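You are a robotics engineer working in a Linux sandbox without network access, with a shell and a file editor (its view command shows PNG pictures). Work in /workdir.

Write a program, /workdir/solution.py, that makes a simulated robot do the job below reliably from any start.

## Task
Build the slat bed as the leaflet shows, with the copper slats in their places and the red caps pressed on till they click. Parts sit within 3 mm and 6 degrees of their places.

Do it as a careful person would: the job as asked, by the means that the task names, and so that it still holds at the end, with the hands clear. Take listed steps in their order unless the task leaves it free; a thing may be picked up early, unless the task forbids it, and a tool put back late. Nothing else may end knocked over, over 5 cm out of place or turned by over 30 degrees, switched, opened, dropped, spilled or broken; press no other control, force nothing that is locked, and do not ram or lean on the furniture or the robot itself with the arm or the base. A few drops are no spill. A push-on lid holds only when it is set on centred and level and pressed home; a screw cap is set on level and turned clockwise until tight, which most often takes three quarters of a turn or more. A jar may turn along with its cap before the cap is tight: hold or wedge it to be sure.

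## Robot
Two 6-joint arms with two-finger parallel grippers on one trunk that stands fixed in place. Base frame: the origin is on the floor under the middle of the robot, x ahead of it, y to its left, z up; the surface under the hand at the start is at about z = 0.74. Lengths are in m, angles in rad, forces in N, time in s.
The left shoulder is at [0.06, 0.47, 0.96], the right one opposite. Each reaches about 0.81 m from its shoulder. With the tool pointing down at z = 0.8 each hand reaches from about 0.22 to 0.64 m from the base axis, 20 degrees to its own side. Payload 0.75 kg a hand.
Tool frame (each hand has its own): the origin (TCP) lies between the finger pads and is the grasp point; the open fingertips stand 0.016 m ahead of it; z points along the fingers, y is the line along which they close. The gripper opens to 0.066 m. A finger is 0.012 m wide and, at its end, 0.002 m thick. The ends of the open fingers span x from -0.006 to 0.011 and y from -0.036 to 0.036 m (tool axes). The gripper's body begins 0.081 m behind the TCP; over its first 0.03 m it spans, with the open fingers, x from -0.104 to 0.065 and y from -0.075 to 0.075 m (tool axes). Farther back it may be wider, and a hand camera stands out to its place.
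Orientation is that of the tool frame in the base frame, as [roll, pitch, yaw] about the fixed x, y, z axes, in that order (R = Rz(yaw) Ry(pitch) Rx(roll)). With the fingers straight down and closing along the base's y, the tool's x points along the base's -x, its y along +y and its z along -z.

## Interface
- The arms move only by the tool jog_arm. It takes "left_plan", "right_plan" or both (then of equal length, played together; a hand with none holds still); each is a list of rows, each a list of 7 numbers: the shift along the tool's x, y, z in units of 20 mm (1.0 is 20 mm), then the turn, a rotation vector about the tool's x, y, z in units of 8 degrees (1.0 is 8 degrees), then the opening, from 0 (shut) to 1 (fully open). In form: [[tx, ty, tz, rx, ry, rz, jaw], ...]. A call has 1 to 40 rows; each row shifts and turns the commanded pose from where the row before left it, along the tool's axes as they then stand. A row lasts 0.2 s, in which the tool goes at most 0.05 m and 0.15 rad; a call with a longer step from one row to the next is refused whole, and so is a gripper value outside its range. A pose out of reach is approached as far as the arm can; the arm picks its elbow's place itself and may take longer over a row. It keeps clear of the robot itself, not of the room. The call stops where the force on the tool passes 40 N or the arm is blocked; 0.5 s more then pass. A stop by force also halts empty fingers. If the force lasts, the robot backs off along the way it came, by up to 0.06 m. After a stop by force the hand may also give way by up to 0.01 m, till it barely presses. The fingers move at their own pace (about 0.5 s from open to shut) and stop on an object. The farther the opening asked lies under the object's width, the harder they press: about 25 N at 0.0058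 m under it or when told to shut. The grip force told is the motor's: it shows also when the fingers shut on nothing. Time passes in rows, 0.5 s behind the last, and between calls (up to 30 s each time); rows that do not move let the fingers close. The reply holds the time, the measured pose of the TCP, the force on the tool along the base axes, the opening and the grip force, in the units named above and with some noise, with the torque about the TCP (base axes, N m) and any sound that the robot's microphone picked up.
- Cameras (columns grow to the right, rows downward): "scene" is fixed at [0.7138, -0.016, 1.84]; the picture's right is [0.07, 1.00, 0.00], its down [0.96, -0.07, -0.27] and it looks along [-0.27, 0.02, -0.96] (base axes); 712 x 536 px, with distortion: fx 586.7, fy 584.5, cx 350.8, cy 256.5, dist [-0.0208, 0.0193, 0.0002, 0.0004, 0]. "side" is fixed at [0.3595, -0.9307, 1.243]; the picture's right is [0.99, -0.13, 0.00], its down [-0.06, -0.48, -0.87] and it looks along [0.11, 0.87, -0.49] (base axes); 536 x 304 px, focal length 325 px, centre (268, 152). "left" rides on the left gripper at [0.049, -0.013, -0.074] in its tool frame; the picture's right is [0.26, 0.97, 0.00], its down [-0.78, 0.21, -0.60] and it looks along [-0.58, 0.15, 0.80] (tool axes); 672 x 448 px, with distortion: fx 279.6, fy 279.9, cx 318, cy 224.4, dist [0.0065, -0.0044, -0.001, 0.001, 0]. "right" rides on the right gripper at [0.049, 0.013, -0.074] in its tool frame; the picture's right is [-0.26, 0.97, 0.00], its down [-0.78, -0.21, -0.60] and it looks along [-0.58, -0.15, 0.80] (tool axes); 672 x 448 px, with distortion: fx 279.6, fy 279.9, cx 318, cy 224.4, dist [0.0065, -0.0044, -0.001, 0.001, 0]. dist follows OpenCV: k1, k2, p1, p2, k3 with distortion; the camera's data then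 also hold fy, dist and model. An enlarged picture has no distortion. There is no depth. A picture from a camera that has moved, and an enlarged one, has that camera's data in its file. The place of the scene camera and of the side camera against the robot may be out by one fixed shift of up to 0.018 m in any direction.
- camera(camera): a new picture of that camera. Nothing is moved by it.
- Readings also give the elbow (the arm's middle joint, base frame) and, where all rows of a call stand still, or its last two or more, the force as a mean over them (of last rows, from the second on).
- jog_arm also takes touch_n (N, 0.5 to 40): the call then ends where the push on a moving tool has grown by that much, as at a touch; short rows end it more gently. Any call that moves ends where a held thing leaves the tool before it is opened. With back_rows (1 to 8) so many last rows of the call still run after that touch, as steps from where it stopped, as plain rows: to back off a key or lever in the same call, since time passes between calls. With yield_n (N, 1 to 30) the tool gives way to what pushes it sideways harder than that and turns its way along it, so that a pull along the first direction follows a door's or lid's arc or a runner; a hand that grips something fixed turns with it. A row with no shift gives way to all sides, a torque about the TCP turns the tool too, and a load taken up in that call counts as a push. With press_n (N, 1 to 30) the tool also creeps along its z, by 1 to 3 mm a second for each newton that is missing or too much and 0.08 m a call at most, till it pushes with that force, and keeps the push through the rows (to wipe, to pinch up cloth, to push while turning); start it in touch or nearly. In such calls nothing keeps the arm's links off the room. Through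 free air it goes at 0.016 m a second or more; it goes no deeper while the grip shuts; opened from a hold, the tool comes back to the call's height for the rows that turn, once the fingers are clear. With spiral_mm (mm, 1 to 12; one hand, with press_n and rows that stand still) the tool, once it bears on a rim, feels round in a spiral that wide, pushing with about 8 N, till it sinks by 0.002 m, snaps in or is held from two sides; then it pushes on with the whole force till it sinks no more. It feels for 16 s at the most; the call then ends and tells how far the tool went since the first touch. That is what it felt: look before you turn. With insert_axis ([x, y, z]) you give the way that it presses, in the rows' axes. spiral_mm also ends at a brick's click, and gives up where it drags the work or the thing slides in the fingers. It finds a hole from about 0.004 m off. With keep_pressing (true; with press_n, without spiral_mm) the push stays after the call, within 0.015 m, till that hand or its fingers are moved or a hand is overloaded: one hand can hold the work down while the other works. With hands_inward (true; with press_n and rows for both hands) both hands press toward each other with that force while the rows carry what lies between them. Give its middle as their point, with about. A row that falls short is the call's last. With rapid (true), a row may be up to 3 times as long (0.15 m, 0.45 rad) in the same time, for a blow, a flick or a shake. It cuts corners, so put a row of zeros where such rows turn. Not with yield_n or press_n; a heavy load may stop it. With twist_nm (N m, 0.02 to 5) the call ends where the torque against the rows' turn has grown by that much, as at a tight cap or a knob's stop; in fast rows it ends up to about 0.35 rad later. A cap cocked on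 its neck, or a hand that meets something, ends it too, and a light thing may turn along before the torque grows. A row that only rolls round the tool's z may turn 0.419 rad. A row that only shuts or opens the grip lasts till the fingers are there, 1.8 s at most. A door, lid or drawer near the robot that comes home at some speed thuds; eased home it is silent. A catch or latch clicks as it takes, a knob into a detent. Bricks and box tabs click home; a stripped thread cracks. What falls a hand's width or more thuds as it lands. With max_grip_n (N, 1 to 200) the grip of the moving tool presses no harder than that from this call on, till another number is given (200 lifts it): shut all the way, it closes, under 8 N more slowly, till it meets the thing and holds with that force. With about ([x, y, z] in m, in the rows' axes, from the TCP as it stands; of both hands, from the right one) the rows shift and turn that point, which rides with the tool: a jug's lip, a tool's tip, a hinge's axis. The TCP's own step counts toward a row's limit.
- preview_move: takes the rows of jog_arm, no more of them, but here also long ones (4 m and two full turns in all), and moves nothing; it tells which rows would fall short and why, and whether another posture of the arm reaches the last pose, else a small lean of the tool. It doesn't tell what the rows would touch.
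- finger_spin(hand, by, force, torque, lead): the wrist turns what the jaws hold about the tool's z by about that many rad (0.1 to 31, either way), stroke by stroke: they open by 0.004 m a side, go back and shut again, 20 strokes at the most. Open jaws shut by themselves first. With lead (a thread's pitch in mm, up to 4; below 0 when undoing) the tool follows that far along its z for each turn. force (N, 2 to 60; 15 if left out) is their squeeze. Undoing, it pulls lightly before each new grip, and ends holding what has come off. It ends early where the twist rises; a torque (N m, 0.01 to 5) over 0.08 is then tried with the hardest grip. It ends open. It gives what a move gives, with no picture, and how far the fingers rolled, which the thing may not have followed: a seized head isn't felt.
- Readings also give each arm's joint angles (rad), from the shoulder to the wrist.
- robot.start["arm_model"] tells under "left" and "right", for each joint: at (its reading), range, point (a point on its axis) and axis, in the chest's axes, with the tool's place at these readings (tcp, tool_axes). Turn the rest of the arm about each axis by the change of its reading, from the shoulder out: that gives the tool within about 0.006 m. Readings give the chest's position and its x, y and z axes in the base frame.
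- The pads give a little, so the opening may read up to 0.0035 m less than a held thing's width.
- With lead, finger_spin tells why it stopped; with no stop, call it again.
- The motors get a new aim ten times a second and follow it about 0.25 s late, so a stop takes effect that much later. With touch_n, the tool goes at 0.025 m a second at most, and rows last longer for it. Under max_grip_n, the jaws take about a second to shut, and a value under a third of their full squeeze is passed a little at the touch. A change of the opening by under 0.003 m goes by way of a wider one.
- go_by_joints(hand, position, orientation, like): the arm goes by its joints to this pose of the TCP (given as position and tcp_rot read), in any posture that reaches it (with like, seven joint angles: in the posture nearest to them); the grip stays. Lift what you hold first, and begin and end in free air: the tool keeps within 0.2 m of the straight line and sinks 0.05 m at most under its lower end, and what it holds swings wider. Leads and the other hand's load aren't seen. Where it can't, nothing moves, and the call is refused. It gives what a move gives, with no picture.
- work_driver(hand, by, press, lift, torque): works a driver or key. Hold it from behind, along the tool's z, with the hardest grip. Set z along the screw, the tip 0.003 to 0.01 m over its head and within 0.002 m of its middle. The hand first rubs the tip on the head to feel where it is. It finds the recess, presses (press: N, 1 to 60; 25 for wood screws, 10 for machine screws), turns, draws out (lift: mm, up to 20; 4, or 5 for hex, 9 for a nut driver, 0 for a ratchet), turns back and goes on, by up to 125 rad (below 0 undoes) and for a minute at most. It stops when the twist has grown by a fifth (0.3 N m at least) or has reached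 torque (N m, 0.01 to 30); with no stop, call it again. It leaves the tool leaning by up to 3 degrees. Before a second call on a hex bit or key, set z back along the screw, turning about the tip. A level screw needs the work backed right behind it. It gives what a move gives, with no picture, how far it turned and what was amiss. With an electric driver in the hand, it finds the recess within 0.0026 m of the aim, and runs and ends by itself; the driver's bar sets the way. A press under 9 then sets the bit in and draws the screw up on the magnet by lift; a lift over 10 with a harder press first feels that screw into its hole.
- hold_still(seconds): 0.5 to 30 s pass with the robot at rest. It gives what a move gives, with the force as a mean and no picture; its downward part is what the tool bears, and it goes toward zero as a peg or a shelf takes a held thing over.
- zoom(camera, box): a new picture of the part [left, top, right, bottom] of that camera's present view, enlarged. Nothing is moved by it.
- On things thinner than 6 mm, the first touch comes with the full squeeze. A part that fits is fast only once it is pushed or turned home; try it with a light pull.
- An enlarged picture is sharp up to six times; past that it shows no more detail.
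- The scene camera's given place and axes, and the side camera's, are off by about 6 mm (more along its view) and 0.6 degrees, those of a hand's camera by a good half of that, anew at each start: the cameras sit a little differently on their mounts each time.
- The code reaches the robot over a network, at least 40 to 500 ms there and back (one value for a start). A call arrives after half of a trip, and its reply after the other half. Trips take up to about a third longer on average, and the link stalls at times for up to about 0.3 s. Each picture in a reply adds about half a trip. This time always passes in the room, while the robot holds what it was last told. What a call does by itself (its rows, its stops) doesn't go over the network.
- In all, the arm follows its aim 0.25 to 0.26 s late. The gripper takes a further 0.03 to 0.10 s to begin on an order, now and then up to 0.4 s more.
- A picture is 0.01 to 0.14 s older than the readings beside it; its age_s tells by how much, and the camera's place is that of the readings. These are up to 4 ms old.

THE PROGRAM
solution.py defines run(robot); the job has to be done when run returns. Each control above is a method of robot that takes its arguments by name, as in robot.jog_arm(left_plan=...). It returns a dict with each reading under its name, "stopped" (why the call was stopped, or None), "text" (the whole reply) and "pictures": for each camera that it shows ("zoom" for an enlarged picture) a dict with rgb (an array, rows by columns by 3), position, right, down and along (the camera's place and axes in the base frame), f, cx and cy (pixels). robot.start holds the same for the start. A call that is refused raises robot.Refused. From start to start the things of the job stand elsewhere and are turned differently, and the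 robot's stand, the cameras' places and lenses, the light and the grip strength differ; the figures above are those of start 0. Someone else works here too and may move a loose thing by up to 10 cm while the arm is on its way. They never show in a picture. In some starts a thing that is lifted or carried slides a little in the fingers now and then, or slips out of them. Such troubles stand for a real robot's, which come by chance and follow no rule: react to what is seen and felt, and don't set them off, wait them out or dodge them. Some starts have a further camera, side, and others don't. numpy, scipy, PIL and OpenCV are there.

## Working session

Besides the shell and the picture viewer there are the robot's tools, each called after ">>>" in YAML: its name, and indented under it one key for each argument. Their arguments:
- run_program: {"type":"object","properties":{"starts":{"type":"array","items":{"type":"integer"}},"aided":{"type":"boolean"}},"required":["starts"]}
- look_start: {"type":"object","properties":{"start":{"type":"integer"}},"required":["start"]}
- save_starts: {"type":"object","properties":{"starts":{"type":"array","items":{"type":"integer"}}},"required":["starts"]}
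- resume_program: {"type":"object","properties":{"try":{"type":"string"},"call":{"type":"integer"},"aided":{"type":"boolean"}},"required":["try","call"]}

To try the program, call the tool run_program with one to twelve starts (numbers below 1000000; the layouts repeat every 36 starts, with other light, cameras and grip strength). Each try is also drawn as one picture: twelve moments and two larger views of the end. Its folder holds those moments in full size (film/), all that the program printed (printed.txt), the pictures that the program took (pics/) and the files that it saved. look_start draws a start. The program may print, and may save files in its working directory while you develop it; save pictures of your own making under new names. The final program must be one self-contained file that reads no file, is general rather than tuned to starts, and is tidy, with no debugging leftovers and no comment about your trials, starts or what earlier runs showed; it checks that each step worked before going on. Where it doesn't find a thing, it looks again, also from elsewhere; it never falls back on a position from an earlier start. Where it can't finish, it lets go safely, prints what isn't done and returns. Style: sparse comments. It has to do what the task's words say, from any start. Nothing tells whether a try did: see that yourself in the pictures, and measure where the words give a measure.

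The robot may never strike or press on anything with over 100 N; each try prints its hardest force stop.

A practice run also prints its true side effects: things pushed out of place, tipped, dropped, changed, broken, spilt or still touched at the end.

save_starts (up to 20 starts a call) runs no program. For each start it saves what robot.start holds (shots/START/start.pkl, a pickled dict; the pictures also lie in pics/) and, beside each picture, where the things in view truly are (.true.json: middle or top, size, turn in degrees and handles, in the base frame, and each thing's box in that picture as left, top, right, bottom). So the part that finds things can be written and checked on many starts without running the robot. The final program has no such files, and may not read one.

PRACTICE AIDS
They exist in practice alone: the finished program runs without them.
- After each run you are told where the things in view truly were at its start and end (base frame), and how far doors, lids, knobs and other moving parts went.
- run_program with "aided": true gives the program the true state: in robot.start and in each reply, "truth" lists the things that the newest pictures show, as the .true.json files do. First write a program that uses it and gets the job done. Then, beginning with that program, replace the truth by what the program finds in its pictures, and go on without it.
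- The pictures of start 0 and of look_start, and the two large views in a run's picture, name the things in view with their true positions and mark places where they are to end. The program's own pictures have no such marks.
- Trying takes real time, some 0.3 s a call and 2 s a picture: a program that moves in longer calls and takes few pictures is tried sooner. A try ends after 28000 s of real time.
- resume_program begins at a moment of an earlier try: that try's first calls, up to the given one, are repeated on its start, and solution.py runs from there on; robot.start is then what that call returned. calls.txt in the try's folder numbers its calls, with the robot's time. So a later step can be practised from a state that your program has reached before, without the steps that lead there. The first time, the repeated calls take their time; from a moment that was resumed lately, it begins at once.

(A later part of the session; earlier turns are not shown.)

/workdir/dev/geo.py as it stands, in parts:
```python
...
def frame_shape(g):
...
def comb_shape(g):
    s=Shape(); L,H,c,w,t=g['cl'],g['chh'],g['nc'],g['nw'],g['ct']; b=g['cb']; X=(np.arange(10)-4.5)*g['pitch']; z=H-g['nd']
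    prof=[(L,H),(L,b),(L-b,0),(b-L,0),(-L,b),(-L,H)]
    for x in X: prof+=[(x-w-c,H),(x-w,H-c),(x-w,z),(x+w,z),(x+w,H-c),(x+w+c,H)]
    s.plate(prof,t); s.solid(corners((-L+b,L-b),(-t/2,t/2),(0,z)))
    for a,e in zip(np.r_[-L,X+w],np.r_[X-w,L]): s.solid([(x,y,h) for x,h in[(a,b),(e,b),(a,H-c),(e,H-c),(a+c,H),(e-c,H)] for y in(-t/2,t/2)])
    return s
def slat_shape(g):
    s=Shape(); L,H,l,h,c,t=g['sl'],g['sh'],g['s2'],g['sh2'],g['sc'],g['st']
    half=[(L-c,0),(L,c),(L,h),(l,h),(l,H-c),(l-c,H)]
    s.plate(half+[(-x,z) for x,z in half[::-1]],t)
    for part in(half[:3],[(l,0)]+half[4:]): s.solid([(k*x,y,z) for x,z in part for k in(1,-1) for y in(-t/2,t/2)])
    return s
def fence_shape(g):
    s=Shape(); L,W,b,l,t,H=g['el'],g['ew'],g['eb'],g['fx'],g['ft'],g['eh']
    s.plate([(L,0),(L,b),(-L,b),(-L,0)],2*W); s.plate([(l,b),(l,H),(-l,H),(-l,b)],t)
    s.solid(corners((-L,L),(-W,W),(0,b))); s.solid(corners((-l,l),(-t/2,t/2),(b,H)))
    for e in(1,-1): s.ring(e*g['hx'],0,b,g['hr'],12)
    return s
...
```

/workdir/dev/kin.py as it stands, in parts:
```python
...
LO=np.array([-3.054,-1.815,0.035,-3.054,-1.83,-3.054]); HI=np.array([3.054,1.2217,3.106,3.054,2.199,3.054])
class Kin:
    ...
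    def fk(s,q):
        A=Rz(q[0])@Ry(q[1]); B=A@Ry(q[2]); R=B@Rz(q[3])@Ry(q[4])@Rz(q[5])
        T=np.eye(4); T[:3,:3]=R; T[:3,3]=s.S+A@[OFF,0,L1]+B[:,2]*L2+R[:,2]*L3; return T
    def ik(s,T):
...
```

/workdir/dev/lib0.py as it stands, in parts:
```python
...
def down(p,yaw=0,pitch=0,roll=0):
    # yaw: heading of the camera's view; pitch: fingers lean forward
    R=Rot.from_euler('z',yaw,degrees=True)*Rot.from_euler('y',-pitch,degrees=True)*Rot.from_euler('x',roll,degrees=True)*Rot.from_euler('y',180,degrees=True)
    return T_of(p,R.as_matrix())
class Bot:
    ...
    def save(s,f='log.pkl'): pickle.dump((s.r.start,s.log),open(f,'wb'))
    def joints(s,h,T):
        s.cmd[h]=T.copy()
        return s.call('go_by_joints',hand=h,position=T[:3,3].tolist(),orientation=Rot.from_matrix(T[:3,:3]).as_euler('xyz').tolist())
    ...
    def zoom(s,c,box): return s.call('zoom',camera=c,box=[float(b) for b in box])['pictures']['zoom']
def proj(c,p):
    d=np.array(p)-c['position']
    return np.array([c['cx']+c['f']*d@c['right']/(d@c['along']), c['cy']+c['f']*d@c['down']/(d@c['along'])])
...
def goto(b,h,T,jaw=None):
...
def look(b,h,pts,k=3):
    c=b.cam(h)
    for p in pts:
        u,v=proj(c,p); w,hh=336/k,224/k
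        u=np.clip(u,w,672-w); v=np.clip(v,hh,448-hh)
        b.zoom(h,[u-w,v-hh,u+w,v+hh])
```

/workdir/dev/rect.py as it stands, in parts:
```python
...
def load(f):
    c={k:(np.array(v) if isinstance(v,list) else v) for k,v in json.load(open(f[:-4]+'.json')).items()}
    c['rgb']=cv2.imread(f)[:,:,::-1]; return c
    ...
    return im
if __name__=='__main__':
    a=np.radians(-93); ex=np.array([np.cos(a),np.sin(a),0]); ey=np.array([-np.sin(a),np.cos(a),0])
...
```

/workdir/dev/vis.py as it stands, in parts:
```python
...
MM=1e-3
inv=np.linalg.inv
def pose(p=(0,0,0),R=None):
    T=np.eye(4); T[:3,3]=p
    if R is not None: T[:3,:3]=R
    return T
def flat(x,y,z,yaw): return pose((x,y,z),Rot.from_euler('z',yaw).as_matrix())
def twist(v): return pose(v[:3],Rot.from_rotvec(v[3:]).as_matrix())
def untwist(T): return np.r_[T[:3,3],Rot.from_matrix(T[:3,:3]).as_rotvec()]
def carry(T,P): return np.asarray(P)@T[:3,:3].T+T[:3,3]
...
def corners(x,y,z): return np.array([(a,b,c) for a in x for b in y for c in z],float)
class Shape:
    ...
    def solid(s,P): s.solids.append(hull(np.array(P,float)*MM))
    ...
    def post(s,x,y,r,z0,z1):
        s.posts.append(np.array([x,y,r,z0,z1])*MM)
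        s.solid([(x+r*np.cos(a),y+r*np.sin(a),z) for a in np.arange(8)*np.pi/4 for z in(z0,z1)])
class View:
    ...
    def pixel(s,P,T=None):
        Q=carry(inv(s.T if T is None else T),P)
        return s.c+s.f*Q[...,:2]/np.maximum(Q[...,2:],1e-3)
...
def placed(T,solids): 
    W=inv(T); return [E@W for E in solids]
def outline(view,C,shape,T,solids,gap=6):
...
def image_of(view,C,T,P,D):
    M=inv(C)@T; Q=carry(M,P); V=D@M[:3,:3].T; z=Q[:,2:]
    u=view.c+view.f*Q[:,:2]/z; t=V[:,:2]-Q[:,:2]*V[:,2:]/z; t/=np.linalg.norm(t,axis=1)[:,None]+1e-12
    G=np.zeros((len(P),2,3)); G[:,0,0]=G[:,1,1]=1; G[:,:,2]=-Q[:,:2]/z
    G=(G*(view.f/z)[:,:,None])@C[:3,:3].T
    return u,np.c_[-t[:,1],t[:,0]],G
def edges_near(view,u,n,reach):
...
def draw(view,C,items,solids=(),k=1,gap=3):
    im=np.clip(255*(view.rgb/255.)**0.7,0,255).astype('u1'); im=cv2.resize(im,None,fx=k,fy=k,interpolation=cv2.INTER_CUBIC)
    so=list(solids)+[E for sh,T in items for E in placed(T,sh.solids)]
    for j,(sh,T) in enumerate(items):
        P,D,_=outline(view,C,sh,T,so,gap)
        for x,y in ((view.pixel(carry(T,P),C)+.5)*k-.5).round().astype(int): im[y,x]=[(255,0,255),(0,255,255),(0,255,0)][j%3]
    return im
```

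View /workdir/v/a.png

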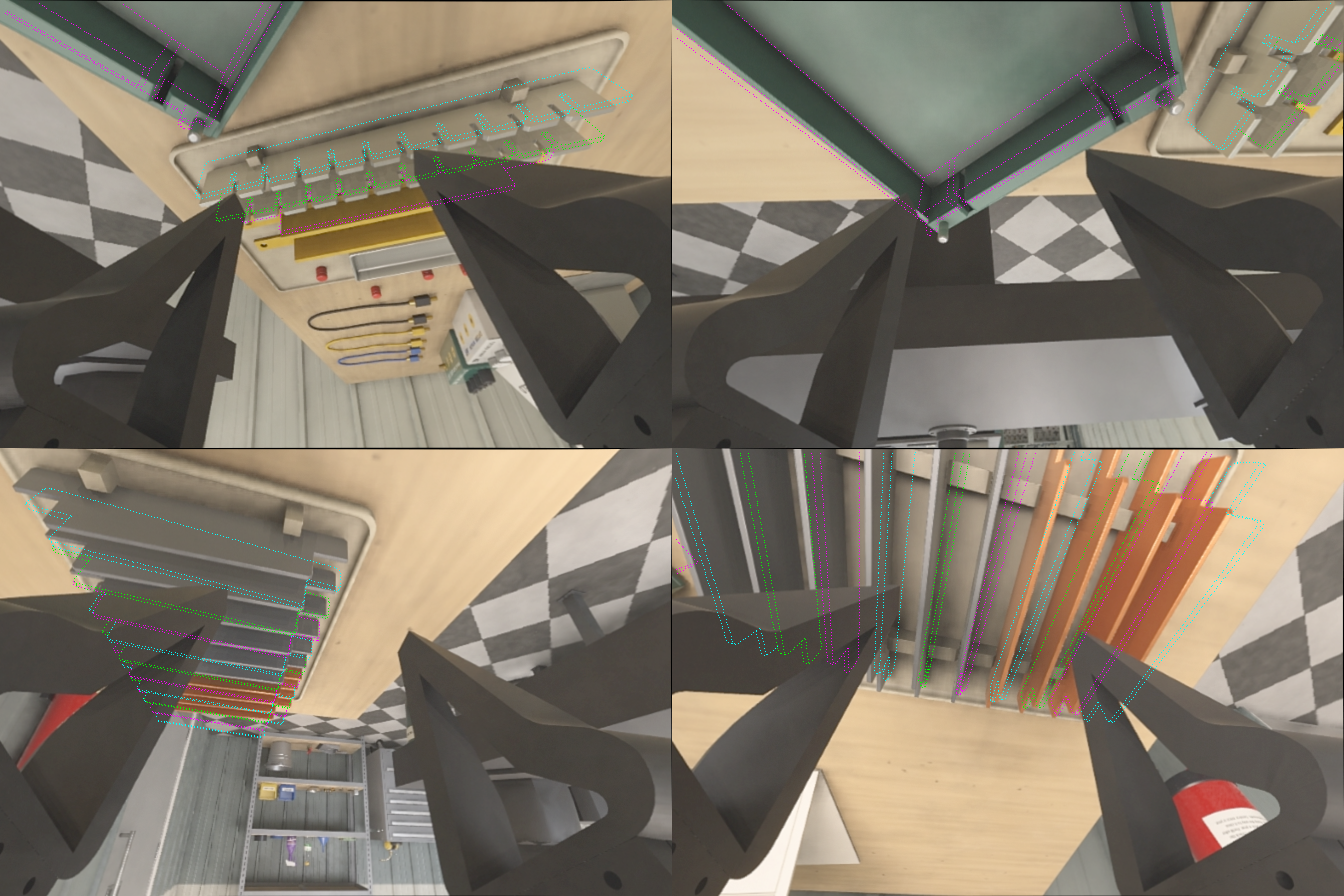

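```bash
cd /workdir; cat >> dev/vis.py <<'E'
class Node:
    """An uncertain pose, given in the frame of its parent."""
    def __init__(s,T,sd=None,parent=None,cov=None):
        s.rel=T.copy(); s.parent=parent; s.expect(sd,cov)
    def expect(s,sd=None,cov=None):
        s.mean=s.rel.copy(); s.cov=np.diag(np.square(sd)) if sd is not None else cov
    @property
    def T(s): return s.rel if s.parent is None else s.parent.T@s.rel
    def chain(s): return [s]+(s.parent.chain() if s.parent else [])
class Thing:
    def __init__(s,shape,node): s.shape=shape; s.node=node
def sd(mm,deg): return np.r_[np.broadcast_to(mm,3)*MM,np.radians(np.broadcast_to(deg,3))]
def motion(view,thing,X,free):
    """How the points X move against the camera per unit of each free twist."""
    M=np.zeros((len(X),3,6*len(free)))
    for j,n in enumerate(free):
        sg=(n in thing.node.chain())-(n in view.node.chain())
        if sg:
            T=n.T; M[:,:,6*j:6*j+3]=sg*T[:3,:3]
            M[:,:,6*j+3:6*j+6]=sg*np.cross(T[:3,:3].T[None],(X-T[:3,3])[:,None]).transpose(0,2,1)
    return M
def oriented(view):
    if not hasattr(view,'maps'):
        L=view.log; gx,gy=cv2.Sobel(L,-1,1,0,scale=1/8),cv2.Sobel(L,-1,0,1,scale=1/8)
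        a,b,c=(gx*gx).mean(2),(gx*gy).mean(2),(gy*gy).mean(2); m=np.sqrt(a+c); th=0.5*np.arctan2(2*b,a-c)
        U,V=np.meshgrid(*[np.arange(n,dtype='f4') for n in view.size]); dx,dy=np.cos(th),np.sin(th)
        peak=(m>=cv2.remap(m,U+dx,V+dy,cv2.INTER_LINEAR))&(m>=cv2.remap(m,U-dx,V-dy,cv2.INTER_LINEAR))
        w=peak*m*m/(m*m+0.03**2)*(m>0.012)
        view.maps={0:[(w*np.maximum(0,np.cos(2*(th-k*np.pi/8)))**4).astype('f4') for k in range(8)]}
    return view.maps
def spread(view,r):
    maps=oriented(view)
    if r not in maps:
        maps[r]=np.array([cv2.GaussianBlur(cv2.dilate(m,np.ones((2*(r//2)+1,)*2,'u1')),(0,0),r*.5+.3) for m in maps[0]])
        maps[r]-=0.5*np.array([cv2.blur(m,(8*r+1,)*2) for m in maps[r]])
    return maps[r]
class Fit:
    def __init__(s,views,things,free,blockers=(),gap=6):
        s.views,s.things,s.free,s.blockers,s.gap=views,things,free,blockers,gap
        s.cov=np.zeros((6*len(free),)*2)
        for j,n in enumerate(free): s.cov[6*j:6*j+6,6*j:6*j+6]=n.cov
        s.info=inv(s.cov+1e-14*np.eye(len(s.cov)))
    def sample(s):
        so=[E for t in (*s.things,*s.blockers) for E in placed(t.node.T,t.shape.solids)]; s.sets=[]
        for v in s.views:
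            own=so+[E for t in getattr(v,'blockers',()) for E in placed(t.node.T,t.shape.solids)]
            for t in s.things:
                P,D,k=outline(v,v.node.T,t.shape,t.node.T,own,s.gap)
                if len(P): s.sets.append((v,t,P,D,k))
    def linear(s):
        for v,t,P,D,k in s.sets:
            u,n,G=image_of(v,v.node.T,t.node.T,P,D)
            yield v,u,n,G@motion(v,t,carry(t.node.T,P),s.free)
    def offset(s): return np.concatenate([untwist(inv(n.mean)@n.rel) for n in s.free])
    def step(s,x):
        for n,d in zip(s.free,x.reshape(-1,6)): n.rel=n.rel@twist(d)
    def state(s): return [n.rel.copy() for n in s.free]
    def restore(s,st):
        for n,T in zip(s.free,st): n.rel=T.copy()
    def refine(s,reach):
        L=list(s.linear())
        J=np.vstack([np.einsum('ni,nij->nj',n,Ju) for v,u,n,Ju in L])
        d,w=(np.vstack(a) for a in zip(*[edges_near(v,u,n,reach) for v,u,n,Ju in L]))
        trust=np.concatenate([np.full(len(P),min(1,40/len(P))**.5)/np.sqrt(np.maximum(1,np.bincount(k)[k]/6)) for v,t,P,D,k in s.sets])
        x=np.zeros(J.shape[1]); x0=s.offset()
        for sg in np.geomspace(max(reach*.5,.7),.7,8):
            p=w*np.exp(-0.5*((d-(J@x)[:,None])/sg)**2); tot=p.sum(1); a=trust*tot/(tot+.15)/sg**2
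            H=(J.T*a)@J+s.info
            x=np.linalg.solve(H,J.T@(a*(p*d).sum(1)/(tot+1e-9))-s.info@x0)
        s.step(x); s.post=inv(H); s.res=d-(J@x)[:,None]; s.w=w; s.J=J; s.trust=trust
        s.hit=(w*np.exp(-0.5*(s.res/.8)**2)).max(1); x0=x0+x
        s.score=s.hit.mean()-0.002*x0@s.info@x0
        return np.sqrt(np.mean((J@x)**2))
    def search(s,tries=2500,keep=6):
        rng=np.random.default_rng(0); L=list(s.linear()); n=sum(len(l[1]) for l in L); skip=max(1,n//300)
        L=[(v,u[::skip],(np.round(np.arctan2(m[::skip,1],m[::skip,0])*8/np.pi).astype(int)%8),Ju[::skip]) for v,u,m,Ju in L]
        root=np.linalg.cholesky(s.cov+1e-14*np.eye(len(s.cov))); x0=np.linalg.solve(root,s.offset())
        A=np.vstack([l[3] for l in L]).reshape(-1,len(root))@root
        _,S,Vt=np.linalg.svd(A/np.sqrt(len(A)/2),full_matrices=False); size=np.linalg.norm(S)
        if size<2.5: return [s.state()]
        B=root@Vt.T; z0=Vt@x0
        def value(Z,r):
            tot=0
            for v,u,o,Ju in L:
                X=(u[...,None]+(Ju@B).astype('f4')@Z.T.astype('f4')+.5).astype(int)
                tot=tot+spread(v,r)[o[:,None],X[:,1].clip(0,v.size[1]-1),X[:,0].clip(0,v.size[0]-1)].sum(0)
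            return tot/(len(A)/2)-0.003*((Z+z0)**2).sum(1)
        Z=rng.normal(size=(tries,len(S)))*1.2-z0; Z[0]=0
        r=int(np.clip(2**np.ceil(np.log2(size/3.5)),2,16))
        while r>=2:
            for rnd in range(2):
                Z=Z[np.argsort(-value(Z,r))[:400]]; best=[]
                for _ in range(24):
                    if not len(Z): break
                    best.append(Z[0]); Z=Z[np.linalg.norm((Z-Z[0])*S,axis=1)>r]
                best=np.array(best); Z=np.repeat(best,40,0)
                Z=np.vstack([best,Z+rng.normal(size=Z.shape)*np.minimum(.5,.4*r/(S+1e-9))])
            r//=2
        start=s.state(); out=[]
        for z in best[:keep]: s.restore(start); s.step(B@z); out.append(s.state())
        return out
    def run(s,wide=True,keep=5):
        s.sample()
        if not s.sets: s.score=0; s.hit=np.zeros(0); s.post=s.cov; return s
        cands=s.search(keep=keep) if wide else []
        if len(cands)>1:
            sc=[]
            for st in cands:
                s.restore(st); s.refine(4); s.refine(2); sc.append((s.score,s.state()))
            s.restore(max(sc,key=lambda a:a[0])[1]); s.sample(); s.rivals=sorted([a[0] for a in sc])[::-1]
        if s.refine(4)>1: s.sample()
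        s.refine(2.5); s.refine(2)
        return s
    def share(s,thing=None,view=None):
        m=np.concatenate([np.full(len(P),thing in(None,t) and view in(None,v)) for v,t,P,D,k in s.sets]) if s.sets else np.zeros(0,bool)
        return (s.hit[m].mean() if m.any() else 0.),int(m.sum())
    def sigma(s,n): j=6*s.free.index(n); return s.post[j:j+6,j:j+6]
def show(view,things,blockers=(),k=1,gap=3):
    so=[E for t in (*blockers,*getattr(view,'blockers',())) for E in placed(t.node.T,t.shape.solids)]
    return draw(view,view.node.T,[(t.shape,t.node.T) for t in things],so,k,gap)
E
cat >> dev/geo.py <<'E'
def mount(h):
    k=1 if h=='left' else -1
    R=np.c_[[k*0.26,0.97,0],[-0.78,k*0.21,-0.60],[-0.58,k*0.15,0.80]]
    return pose((0.049,-k*0.013,-0.074),Rot.from_matrix(R).as_matrix())
def finger_shape(opening):
    s=Shape(); g=opening*500
    for k in(1,-1):
        s.solid([(x,k*(g+y),z) for x,y,z in [(-8,-1,18),(8,-1,18),(-8,5,18),(8,5,18),(-22,-1,-45),(22,-1,-45),(-22,26,-30),(22,26,-30),(-22,26,-45),(22,26,-45)]])
        s.solid(corners((-22,22),(k*(g+1),k*(g+42)),(-24,-80)))
    return s
E
cat > dev/t.py <<'E'
import sys,pickle,time; sys.path.insert(0,'/workdir/dev')
from geo import *; from lib0 import read
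st,log=pickle.load(open('runs/007_start0/log.pkl','rb'))
F=flat(0.448,-0.006,0.74,np.radians(-144))
items=[(frame_shape(G),F),(comb_shape(G),flat(.485,-.217,.749,0)),(comb_shape(G),flat(.485,-.247,.749,0)),(fence_shape(G),flat(.485,-.29,.745,0))]+[(slat_shape(G),flat(.475+i*.0004,.203+.026*i,.749,-.017)) for i in range(10)]
things=[Thing(a,Node(b)) for a,b in items]
o=[]
for L in log:
    if L['name']!='camera': continue
    h=L['args']['camera']; v=View(L['reply']['pictures'][h]); v.node=Node(v.T,sd(8,2.5))
    v.blockers=[Thing(finger_shape(L['last'][h+'_opening']),Node(inv(mount(h)),parent=v.node))]
    t=time.time(); f=Fit([v],things,[v.node]).run(); d=untwist(inv(v.T)@v.node.T)
    print(L['n'],round(time.time()-t,2),f.share(),np.round(f.rivals,2),(v.T[:3,:3]@d[:3]*1000).round(1),np.degrees(v.T[:3,:3]@d[3:]).round(2))
    o.append(show(v,things))
cv2.imwrite('v/a.png',np.vstack([np.hstack(o[:3]),np.hstack(o[3:6]),np.hstack(o[6:9])])[:,:,::-1])
E
time python3 dev/t.py
```

```text
4 0.42 (np.float64(0.6498842821244873), 758) [0.66 0.66 0.66 0.66 0.66] [-3.   7.6  1.5] [ 0.41 -1.23  0.3 ]
7 0.39 (np.float64(0.6435895770757213), 480) [0.64 0.64 0.63 0.63 0.63] [-4.7  8.3 -0.6] [ 0.46 -1.47  0.78]
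10 0.34 (np.float64(0.68185265162505), 444) [0.68 0.68 0.68 0.68 0.68] [-2.8  2.4 -0.1] [-0.22 -1.04 -0.02]
13 0.31 (np.float64(0.6540333796121487), 585) [0.64 0.64 0.64 0.64 0.63] [-0.7  9.1  1. ] [-0.18 -2.02  0.35]
18 0.21 (np.float64(0.9773999376498866), 54) [0.95 0.95 0.95 0.95 0.95] [ 0.1  6.5 -8. ] [-0.82 -0.09  1.41]
24 0.32 (np.float64(0.7108532532776204), 610) [0.69 0.69 0.69 0.65 0.64] [7.1 6.5 3.9] [ 2.52  3.84 -1.47]
29 0.39 (np.float64(0.7531959507370127), 1023) [0.73 0.73 0.73 0.69 0.69] [5.  5.9 5.2] [ 1.18  3.61 -2.69]
32 0.39 (np.float64(0.7644689496310372), 866) [0.74 0.74 0.74 0.74 0.7 ] [4.7 5.8 4.8] [ 1.18  3.41 -2.57]
35 0.38 (np.float64(0.7750434043510517), 863) [0.75 0.75 0.75 0.75 0.73] [4.9 5.9 4.8] [ 1.18  3.43 -2.51]
real	0m4.710s
user	0m4.277s
sys	0m0.408s
```

View /workdir/v/a.png

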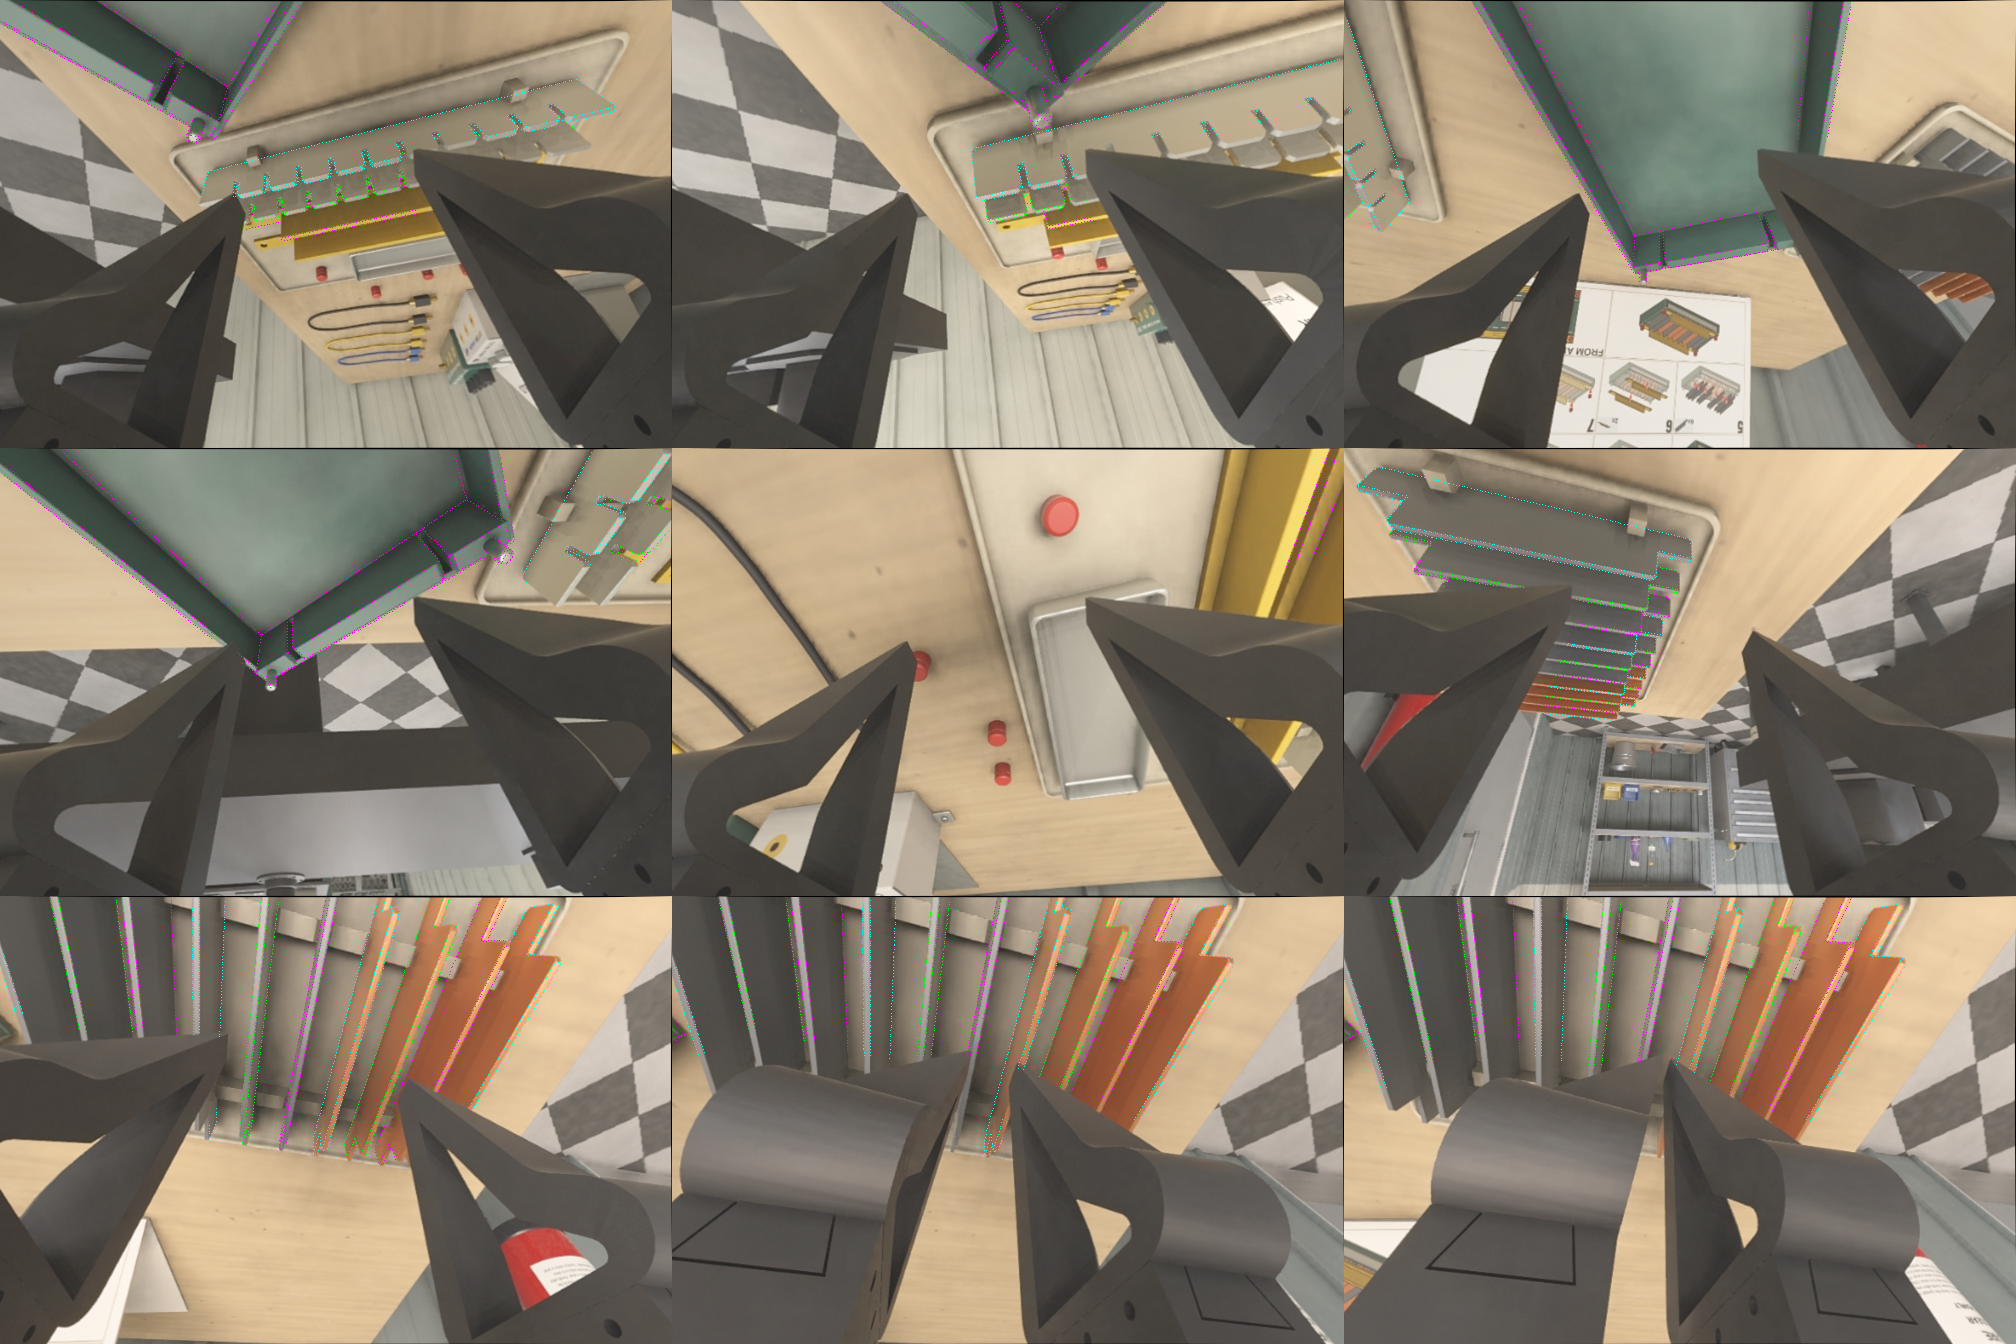

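```bash
cd /workdir; cat > dev/shapefit.py <<'E'
import sys,pickle,time,glob; sys.path.insert(0,'/workdir/dev')
from geo import *; from rect import load
np.set_printoptions(suppress=True,linewidth=200,precision=2)
def shapefit(views,things,makers,free,names,g,iters=6,reach=(6,4,3,3,2,2)):
    for it in range(iters):
        for t,m in zip(things,makers): t.shape=m(g)
        f=Fit(views,things,free,gap=4); f.sample(); L=list(f.linear())
        J=np.vstack([np.einsum('ni,nij->nj',n,Ju) for v,u,n,Ju in L])
        d,w=(np.vstack(a) for a in zip(*[edges_near(v,u,n,reach[it]) for v,u,n,Ju in L]))
        cols=[]
        def segs(sh,v,t):
            eye=carry(inv(t.node.T),v.node.T[:3,3]); S=list(sh.segs)
            for x,y,r,z0,z1 in sh.posts:
                dd=eye[:2]-(x,y); Ln=np.linalg.norm(dd)
                if Ln>1.2*r:
                    for sg in(1,-1):
                        a=np.arctan2(dd[1],dd[0])+sg*np.arccos(r/Ln); p=(x+r*np.cos(a),y+r*np.sin(a)); S.append((np.r_[p,z0],np.r_[p,z1]))
            return np.array(S)
        for nm in names:
            g2=dict(g); g2[nm]+=0.01; sh={m:m(g2) for m in set(makers)}; c=[]
            for (v,t,P,D,k),(_,u,n,_) in zip(f.sets,L):
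                S=segs(t.shape,v,t); S2=segs(sh[makers[things.index(t)]],v,t)
                if len(S)!=len(S2): c.append(np.zeros(len(P))); continue
                tt=(np.linalg.norm(P-S[k,0],axis=1)/np.linalg.norm(S[k,1]-S[k,0],axis=1))[:,None]
                P2=S2[k,0]*(1-tt)+S2[k,1]*tt
                c.append(((v.pixel(carry(t.node.T,P2),v.node.T)-u)*n).sum(1)/0.01)
            cols.append(np.concatenate(c))
        J=np.c_[J,np.array(cols).T]; n0=len(f.info); info=np.eye(J.shape[1])*0.3; info[:n0,:n0]=f.info; x0=np.r_[f.offset(),np.zeros(len(names))]
        x=np.zeros(J.shape[1])
        for sg in np.geomspace(reach[it]*.6,.8,12):
            p=w*np.exp(-0.5*((d-(J@x)[:,None])/sg)**2); tot=p.sum(1); a=tot/(tot+.15)/sg**2
            H=(J.T*a)@J+info; x=np.linalg.solve(H,J.T@(a*(p*d).sum(1)/(tot+1e-9))-info@x0)
        f.step(x[:n0])
        for nm,dx in zip(names,x[n0:]): g[nm]+=dx
    s=np.sqrt(np.diag(inv(H)))[n0:]
    print(' '.join(f'{nm}={g[nm]:.2f}({e:.2f})' for nm,e in zip(names,s)),'hit',np.mean(tot>.3).round(2))
    for t,m in zip(things,makers): t.shape=m(g)
def stations(path,things):
    st,log=pickle.load(open(path,'rb')); out={}
    for L in log:
        if 'pictures' not in L['reply'] or not L['reply']['pictures']: continue
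        h=L['args']['camera']; v=View(list(L['reply']['pictures'].values())[0])
        if L['name']=='camera':
            v.node=node=Node(v.T,sd(8,2.5)); cur=out[L['n']]=[]
            bl=[Thing(finger_shape(L['last'][h+'_opening']),Node(inv(mount(h)),parent=v.node))]; v.blockers=bl
            Fit([v],things,[v.node]).run()
        v.node=node; v.blockers=bl; cur.append(v)
    return out
if __name__=='__main__':
    g=dict(G)
    fr=Thing(frame_shape(g),Node(flat(0.448,-0.006,0.74,np.radians(-144))))
    cb=[Thing(comb_shape(g),Node(flat(.485,y,.749,0),sd(1,1))) for y in(-.217,-.247)]
    fe=[Thing(fence_shape(g),Node(flat(.485,y,.745,0),sd(1,1))) for y in(-.29,-.335)]
    sl=[Thing(slat_shape(g),Node(flat(.475+i*.0004,.203+.026*i,.749,-.017),sd((.5,.5,.05),(1,.05,.3)))) for i in range(10)]
    S=stations('runs/007_start0/log.pkl',[fr]+cb+fe+sl)
    V=lambda *ks:[v for k in ks for v in S[k]]; N=lambda *ks:[S[k][0].node for k in ks]
    shapefit(V(4,7),cb,[comb_shape]*2,N(4,7)+[cb[1].node],'ct chh pitch nw nd nc cb'.split(),g)
    shapefit(V(24,29,32),sl,[slat_shape]*10,N(24,29,32)+[t.node for t in sl],'st sh s2 sh2 sc'.split(),g)
    sv=[View(load(f'runs/003_start14/pics/{i:03d}_zoom.png')) for i in(4,6,7,9,10)]; sn=Node(sv[0].T,sd(8,.7))
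    for v in sv: v.node=sn
    f14=Thing(frame_shape(g),Node(flat(0.645,-0.111,0.74,np.radians(-93)),sd((1,1,.01),(.01,.01,.5))))
    e14=[Thing(fence_shape(g),Node(flat(x,y,.745,np.radians(1)),sd((1,1,.3),(.01,.01,.5)))) for x,y in((.583,-.396),(.584,-.441))]
    print(Fit(sv,[f14]+e14,[sn]).run().share()); Fit(sv,[f14]+e14,[sn]+[t.node for t in[f14]+e14]).run()
    rel=Node(fr.node.T@inv(f14.node.T)@sn.T,sd(8,.7)); sv2=[View(load(f'runs/003_start14/pics/{i:03d}_zoom.png')) for i in(4,6,7,9)]
    for v in sv2: v.node=rel
    shapefit(V(4,7,10,13)+sv2,[fr],[frame_shape],N(4,7,10,13)+[rel],'fw wt wh floor bx0 bx1 bh by sy sw ch px py pr ph pc'.split(),g)
    shapefit(sv+V(4,7),e14+fe,[fence_shape]*4,[t.node for t in e14+fe],'el ew eb fx ft eh hr hx'.split(),g)
    o=[show(S[13][1],[fr]),show(S[13][2],[fr]),show(S[7][1],cb+[fr]),show(S[24][2],sl)]
    cv2.imwrite('v/a.png',np.vstack([np.hstack(o[:2]),np.hstack(o[2:])])[:,:,::-1])
E
time python3 dev/shapefit.py
```

```text
ct=4.04(0.03) chh=38.52(0.13) pitch=26.03(0.01) nw=2.01(0.01) nd=17.88(0.06) nc=2.06(0.02) cb=1.95(0.16) hit 0.9
st=2.68(0.01) sh=39.62(0.04) s2=64.03(0.03) sh2=19.09(0.04) sc=2.00(0.04) hit 0.95
(np.float64(0.599346403205109), 3795)
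fw=89.20(0.02) wt=3.34(0.01) wh=41.46(0.11) floor=4.15(0.11) bx0=135.86(0.01) bx1=148.23(0.02) bh=46.59(0.11) by=85.45(0.03) sy=53.73(0.02) sw=2.52(0.01) ch=2.05(0.02) px=142.81(0.03) py=75.76(0.03) pr=3.49(0.01) ph=63.10(0.12) pc=1.14(0.02) hit 0.91
el=151.72(0.05) ew=9.97(0.01) eb=3.57(0.04) fx=104.41(0.05) ft=5.76(0.02) eh=33.94(0.05) hr=4.37(0.05) hx=142.76(0.07) hit 0.58
real	0m10.379s
user	0m12.953s
sys	0m0.904s
```

View /workdir/v/a.png

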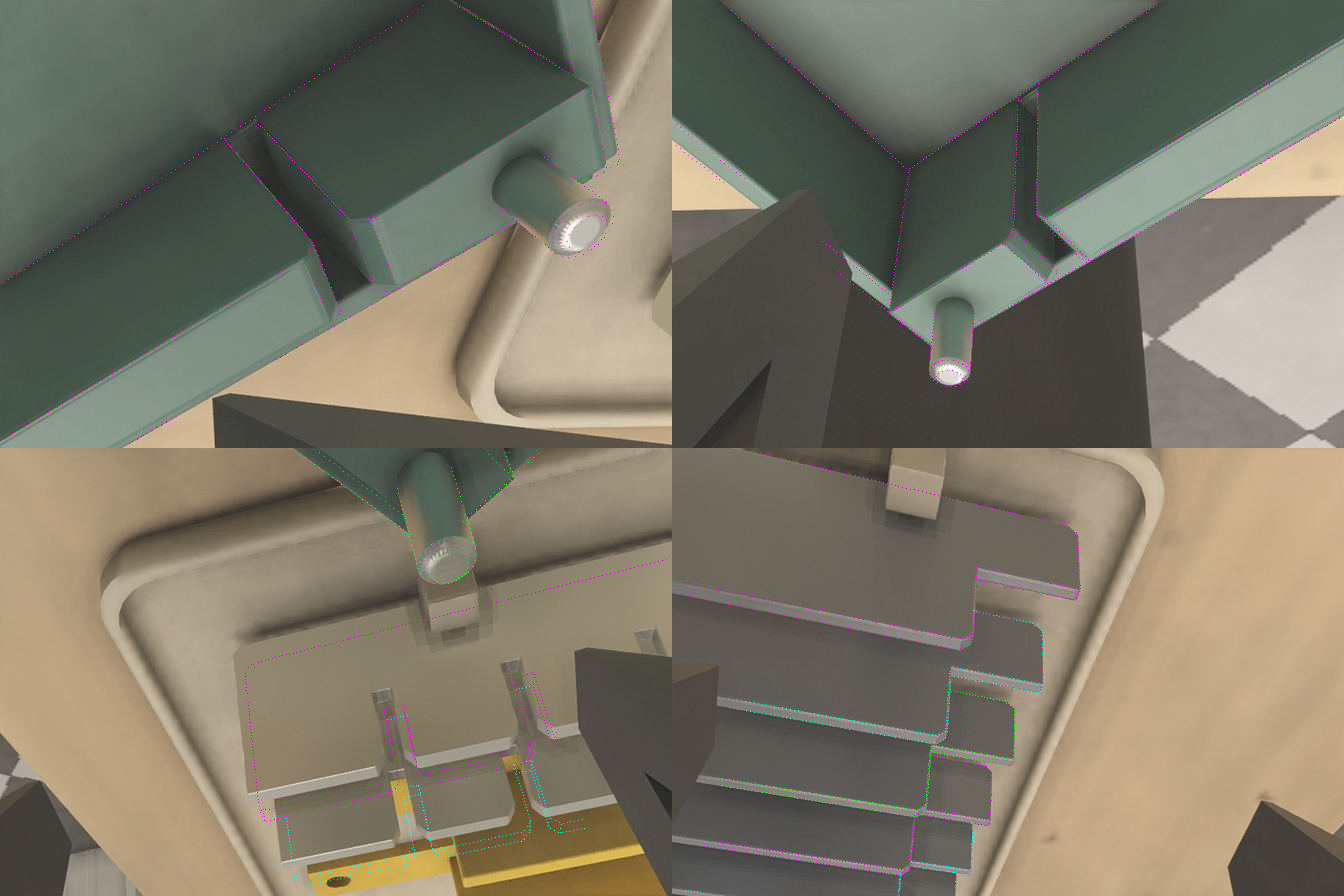

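```bash
cd /workdir; cat > solution.py <<'E'
import sys; sys.path.insert(0,'/workdir/dev')
from lib0 import *
def aim(b,h,target,dist,yaw,pitch,roll=0):
    T=down([0,0,0],yaw,pitch,roll); k=1 if h=='left' else -1
    cam=T[:3,:3]@[0.049,-k*0.013,-0.074]; ray=T[:3,:3]@[-0.25,0.03*k,0.97]
    T[:3,3]=np.array(target)-ray*dist-cam; return T
def run(robot):
    b=Bot(robot); rng=np.random.default_rng(1)
    park={'left':down([0.25,0.45,1.02]),'right':down([0.25,-0.45,1.02])}
    b.joints('left',down([0.35,0.35,1.0])); b.joints('right',down([0.35,-0.1,1.0]))
    goto(b,'left',park['left']); goto(b,'right',park['right'])
    c=b.cam('scene')
    for y in (-0.45,-0.27,-0.09,0.09,0.33):
        for x in (0.40,0.56):
            u,v=proj(c,[x,y,0.76]); b.zoom('scene',[u-80,v-60,u+80,v+60])
    for h,targets in (('right',[[0.448,-0.006,0.77],[0.47,-0.27,0.77],[0.42,-0.12,0.77]]),('left',[[0.448,-0.006,0.77],[0.477,0.32,0.77],[0.47,0.15,0.77]])):
        K=Kin(h); n=0
        while n<30:
            T=aim(b,h,targets[n%3],rng.uniform(.2,.3),rng.uniform(-180,180),rng.uniform(-30,35),rng.uniform(-25,25))
            q=K.ik(T)
            if q is None or (q>HI-.1).any() or (q<LO+.2).any() or abs(q[3])>1.2 or T[2,3]<0.88: continue
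            goto(b,h,T); b.cam(h); n+=1
            if n%10==0:
                for j in range(6):
                    for sg in(1,-1):
                        if n!=10: continue
                        q2=q.copy(); q2[j]+=sg*0.08
                        goto(b,h,K.fk(q2)); goto(b,h,T); b.cam(h)
        if h=='right':
            goto(b,h,down([0.36,-0.25,0.93],60,35)); goto(b,h,down([0.39,-0.19,0.85],60,40)); look(b,h,[[0.39,-0.13,0.77],[0.47,-0.08,0.77]],3)
            goto(b,h,down([0.36,-0.35,0.93],60,35)); goto(b,h,down([0.33,-0.40,0.82],70,40)); look(b,h,[[0.35,-0.335,0.755],[0.375,-0.407,0.755]],3)
            goto(b,h,down([0.38,-0.5,0.9],40,35)); goto(b,h,down([0.43,-0.51,0.81],40,35)); look(b,h,[[0.47,-0.49,0.75],[0.45,-0.44,0.755]],3)
            goto(b,h,down([0.38,-0.5,0.9],40,35))
        goto(b,h,park[h])
    b.save()
E
```

```text
(no output)
```

>>> run_program:
  starts: [0]

```text
start 0: the program ran to its end; ended at 314 s after 225 calls; force stops 0; side effects: none; picture: runs/008_start0/film.png
truly, at the start (base frame, m): slat frame middle [0.448, -0.006, 0.773], turned -144.0 degrees; slag pan middle [0.537, -0.407, 0.755], turned 0.0 degrees; slat comb middle [0.485, -0.217, 0.768], turned 0.0 degrees; slat comb middle [0.485, -0.247, 0.768], turned 0.0 degrees; steel slat middle [0.477, 0.333, 0.769], turned -1.0 degrees; steel slat middle [0.477, 0.307, 0.769], turned -1.0 degrees; copper slat middle [0.479, 0.437, 0.769], turned -1.0 degrees; steel slat middle [0.476, 0.281, 0.769], turned -1.0 degrees; copper slat middle [0.479, 0.411, 0.769], turned -1.0 degrees; copper slat middle [0.478, 0.385, 0.769], turned -1.0 degrees; steel slat middle [0.476, 0.255, 0.769], turned -1.0 degrees; copper slat middle [0.478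, 0.359, 0.769], turned -1.0 degrees; steel slat middle [0.476, 0.229, 0.769], turned -1.0 degrees; steel slat middle [0.475, 0.203, 0.769], turned -1.0 degrees; fence middle [0.485, -0.29, 0.763], turned 0.0 degrees; fence middle [0.485, -0.335, 0.763], turned 0.0 degrees
truly, at the end (base frame, m): slat frame middle [0.448, -0.006, 0.773], turned -144.0 degrees; slag pan middle [0.537, -0.407, 0.755], turned 0.0 degrees; slat comb middle [0.485, -0.217, 0.768], turned 0.0 degrees; slat comb middle [0.485, -0.247, 0.768], turned 0.0 degrees; steel slat middle [0.477, 0.333, 0.769], turned -1.0 degrees; steel slat middle [0.477, 0.307, 0.769], turned -1.0 degrees; copper slat middle [0.479, 0.437, 0.769], turned -1.0 degrees; steel slat middle [0.476, 0.281, 0.769], turned -1.0 degrees; copper slat middle [0.479, 0.411, 0.769], turned -1.0 degrees; copper slat middle [0.478, 0.385, 0.769], turned -1.0 degrees; steel slat middle [0.476, 0.255, 0.769], turned -1.0 degrees; copper slat middle [0.478, 0.359, 0.769], turned -1.0 degrees; steel slat middle [0.476, 0.229, 0.769], turned -1.0 degrees; steel slat middle [0.475, 0.203, 0.769], turned -1.0 degrees; fence middle [0.485, -0.29, 0.763], turned 0.0 degrees; fence middle [0.485, -0.335, 0.763], turned 0.0 degrees
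```

```bash
cd /workdir; ls -l --time-style=full-iso runs/008_start0/solution.py runs/008_start0/log.pkl | cut -c24-; cat > dev/t2.py <<'E'
import sys; sys.path.insert(0,'/workdir/dev')
from shapefit import *
g=dict(G); g.update(fw=89.2,wt=3.4,wh=43,floor=4.2,bx0=136,bx1=148.3,bh=48,by=85.5,sy=54,ch=2,nd=18,nc=2,cb=2,st=2.8,sh2=19,ph=66,eh=35,ft=5.8,hr=4.4)
fr=Thing(frame_shape(g),Node(flat(0.448,-0.006,0.74,np.radians(-144)),sd((1,1,.01),(.01,.01,.5))))
cb=[Thing(comb_shape(g),Node(flat(.485,y,.749,0),sd((1,1,.4),(1,.02,.5)))) for y in(-.217,-.247)]
fe=[Thing(fence_shape(g),Node(flat(.485,y,.745,0),sd((1,1,.4),(.02,.02,.5)))) for y in(-.29,-.335)]
sl=[Thing(slat_shape(g),Node(flat(.4752+i*.00044,.203+.026*i,.749,-.017),sd((.5,.5,.3),(1,.05,.3)))) for i in range(10)]
things=[fr]+cb+fe+sl
st,log=pickle.load(open('runs/008_start0/log.pkl','rb'))
sv=[View(L['reply']['pictures']['zoom']) for L in log if L['name']=='zoom' and L['args']['camera']=='scene']; sn=Node(sv[0].T,sd(8,.7))
for v in sv: v.node=sn
t=time.time(); print(Fit(sv,things,[sn]).run().share(),time.time()-t); print(untwist(inv(sv[0].T)@sn.T)*1000)
f=Fit(sv,things,[sn]+[t.node for t in things]).run(False); print(f.share(),untwist(inv(sv[0].T)@sn.T)*1000)
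rows=[]; S={}
for L in log:
    if not L['reply'].get('pictures') or L['args']['camera']=='scene': continue
    h=L['args']['camera']; v=View(list(L['reply']['pictures'].values())[0])
    if L['name']=='camera':
        v.node=node=Node(v.T,sd(8,2.5)); cur=S[L['n']]=[]; v.h=h; v.L={k:x for k,x in L.items() if k!='reply'}
        v.blockers=bl=[Thing(finger_shape(L['last'][h+'_opening']),Node(inv(mount(h)),parent=v.node))]
        f=Fit([v],things,[v.node]).run(); v.q=f.share(); v.post=f.post; del v.maps
    v.node=node; v.blockers=bl; cur.append(v)
print([(k,round(s[0].q[0],2),s[0].q[1]) for k,s in S.items()])
for s in S.values():
    for v in s: del v.log
pickle.dump((g,things,sv,S),open('dev/cal0.pkl','wb'))
E
time python3 dev/t2.py | sed 's/np.float64//g'
```

```text
t 100590866 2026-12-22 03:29:45.541759660 +0000 runs/008_start0/log.pkl
t      2037 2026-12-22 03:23:24.709722925 +0000 runs/008_start0/solution.py
((0.7248033652466831), 9734) 3.7568256855010986
[ 5.85 -7.33 -3.63 -6.04  2.41 -3.72]
((0.7907217948123915), 9732) [ 1.51 -5.37 -3.74 -4.48  5.9  -4.55]
[(17, (0.74), 743), (19, (0.73), 1343), (21, (0.63), 1062), (23, (0.7), 565), (25, (0.71), 994), (27, (0.65), 600), (29, (0.73), 757), (31, (0.79), 1180), (33, (0.8), 801), (35, (0.67), 876), (38, (0.66), 887), (41, (0.66), 870), (44, (0.66), 849), (47, (0.67), 910), (50, (0.66), 891), (53, (0.68), 894), (56, (0.68), 868), (59, (0.67), 886), (62, (0.66), 894), (65, (0.67), 878), (68, (0.66), 865), (71, (0.67), 893), (73, (0.8), 750), (75, (0.68), 811), (77, (0.65), 770), (79, (0.76), 830), (81, (0.59), 688), (83, (0.69), 623), (85, (0.78), 828), (87, (0.79), 954), (89, (0.72), 697), (91, (0.72), 854), (93, (0.79), 904), (95, (0.7), 831), (97, (0.72), 1003), (99, (0.75), 707), (101, (0.73), 739), (103, (0.71),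 982), (105, (0.7), 692), (107, (0.66), 664), (109, (0.68), 1115), (111, (0.7), 826), (114, (0.6), 955), (119, (0.68), 755), (124, (0.73), 133), (130, (0.75), 541), (132, (0.81), 804), (134, (0.64), 865), (136, (0.7), 724), (138, (0.8), 1066), (140, (0.8), 684), (142, (0.75), 592), (144, (0.76), 1044), (146, (0.82), 1033), (148, (0.71), 775), (151, (0.71), 798), (154, (0.71), 811), (157, (0.7), 729), (160, (0.7), 808), (163, (0.71), 792), (166, (0.7), 803), (169, (0.7), 814), (172, (0.7), 797), (175, (0.7), 811), (178, (0.7), 815), (181, (0.7), 808), (184, (0.7), 799), (186, (0.81), 989), (188, (0.72), 783), (190, (0.74), 816), (192, (0.8), 921), (194, (0.65), 879), (196, (0.68), 498), (198, (0.82), 945), (200, (0.8), 893), (202, (0.72), 523), (204, (0.7), 1190), (206, (0.81), 864), (208, (0.6), 614), (210, (0.81), 1064), (212, (0.7), 756), (214, (0.49), 732), (216, (0.77), 1118), (218, (0.76), 562), (220, (0.69), 411), (222, (0.79), 819), (224, (0.7), 825)]
real	0m36.820s
user	0m33.684s
sys	0m3.381s
```

```bash
cd /workdir; cat > dev/t3.py <<'E'
import sys; sys.path.insert(0,'/workdir/dev')
from shapefit import *
g,things,sv,S=pickle.load(open('dev/cal0.pkl','rb'))
for s in S.values():
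    for v in s: v.log=cv2.GaussianBlur(np.log(v.rgb.astype('f4')+12),(0,0),0.7)
ks=[17,19,23,25,29,31,73,75,79,85,91,97,103,114,119,130,132,136,138,144,186,192]
views=sv+[v for k in ks for v in S[k]]
makers=[frame_shape]+[comb_shape]*2+[fence_shape]*2+[slat_shape]*10
free=[sv[0].node]+[S[k][0].node for k in ks]+[t.node for t in things]
names='fl fw wt wh floor bx0 bx1 bh by sy sw ch px py pr ph pc cl ct chh nw nd nc cb sl st sh s2 sh2 sc el ew eb fx ft eh hr hx'.split()
shapefit(views,things,makers,free,names,g,4,(4,3,2,2))
for t in things[:7]: print(t.node.T[:3,3]*1000,Rot.from_matrix(t.node.T[:3,:3]).as_euler('xyz',degrees=True))
for k,s in S.items():
    f=Fit(s,things,[s[0].node],gap=4).run(False); s[0].post=f.post
o=[show(v,things) for k in(114,119,124) for v in S[k][1:]]
cv2.imwrite('v/a.png',np.vstack([np.hstack(o[:3]),np.hstack(o[3:])])[:,:,::-1])
for s in S.values():
    for v in s: del v.log
pickle.dump((g,things,sv,S),open('dev/cal1.pkl','wb'))
E
time python3 dev/t3.py
```

```text
fl=152.16(0.03) fw=89.83(0.02) wt=3.56(0.01) wh=41.05(0.04) floor=4.58(0.05) bx0=136.07(0.03) bx1=147.91(0.03) bh=47.17(0.04) by=85.90(0.03) sy=54.03(0.02) sw=2.51(0.02) ch=2.01(0.02) px=142.97(0.04) py=76.13(0.03) pr=3.46(0.01) ph=63.70(0.05) pc=1.07(0.03) cl=146.86(0.04) ct=3.99(0.01) chh=37.56(0.05) nw=1.88(0.01) nd=17.63(0.07) nc=2.16(0.02) cb=1.18(0.14) sl=84.79(0.04) st=2.51(0.01) sh=40.14(0.05) s2=63.86(0.03) sh2=19.46(0.05) sc=1.90(0.06) el=151.85(0.04) ew=9.99(0.01) eb=4.52(0.02) fx=104.60(0.04) ft=5.61(0.02) eh=35.13(0.04) hr=4.31(0.03) hx=142.95(0.05) hit 0.94
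[447.64  -5.82 740.01] [   0.01    0.01 -143.62]
[ 484.94 -217.45  747.81] [-0.61  0.02 -0.04]
[ 484.95 -247.27  747.78] [-0.32 -0.02 -0.05]
[ 485.08 -290.1   743.05] [-0.02  0.03 -0.04]
[ 485.2 -335.1  743. ] [-0.02  0.   -0.04]
[475.07 202.94 748.44] [ 0.03 -0.03 -0.93]
[475.6  228.97 748.55] [ 0.14 -0.02 -0.95]
real	0m30.735s
user	0m32.950s
sys	0m2.532s
```

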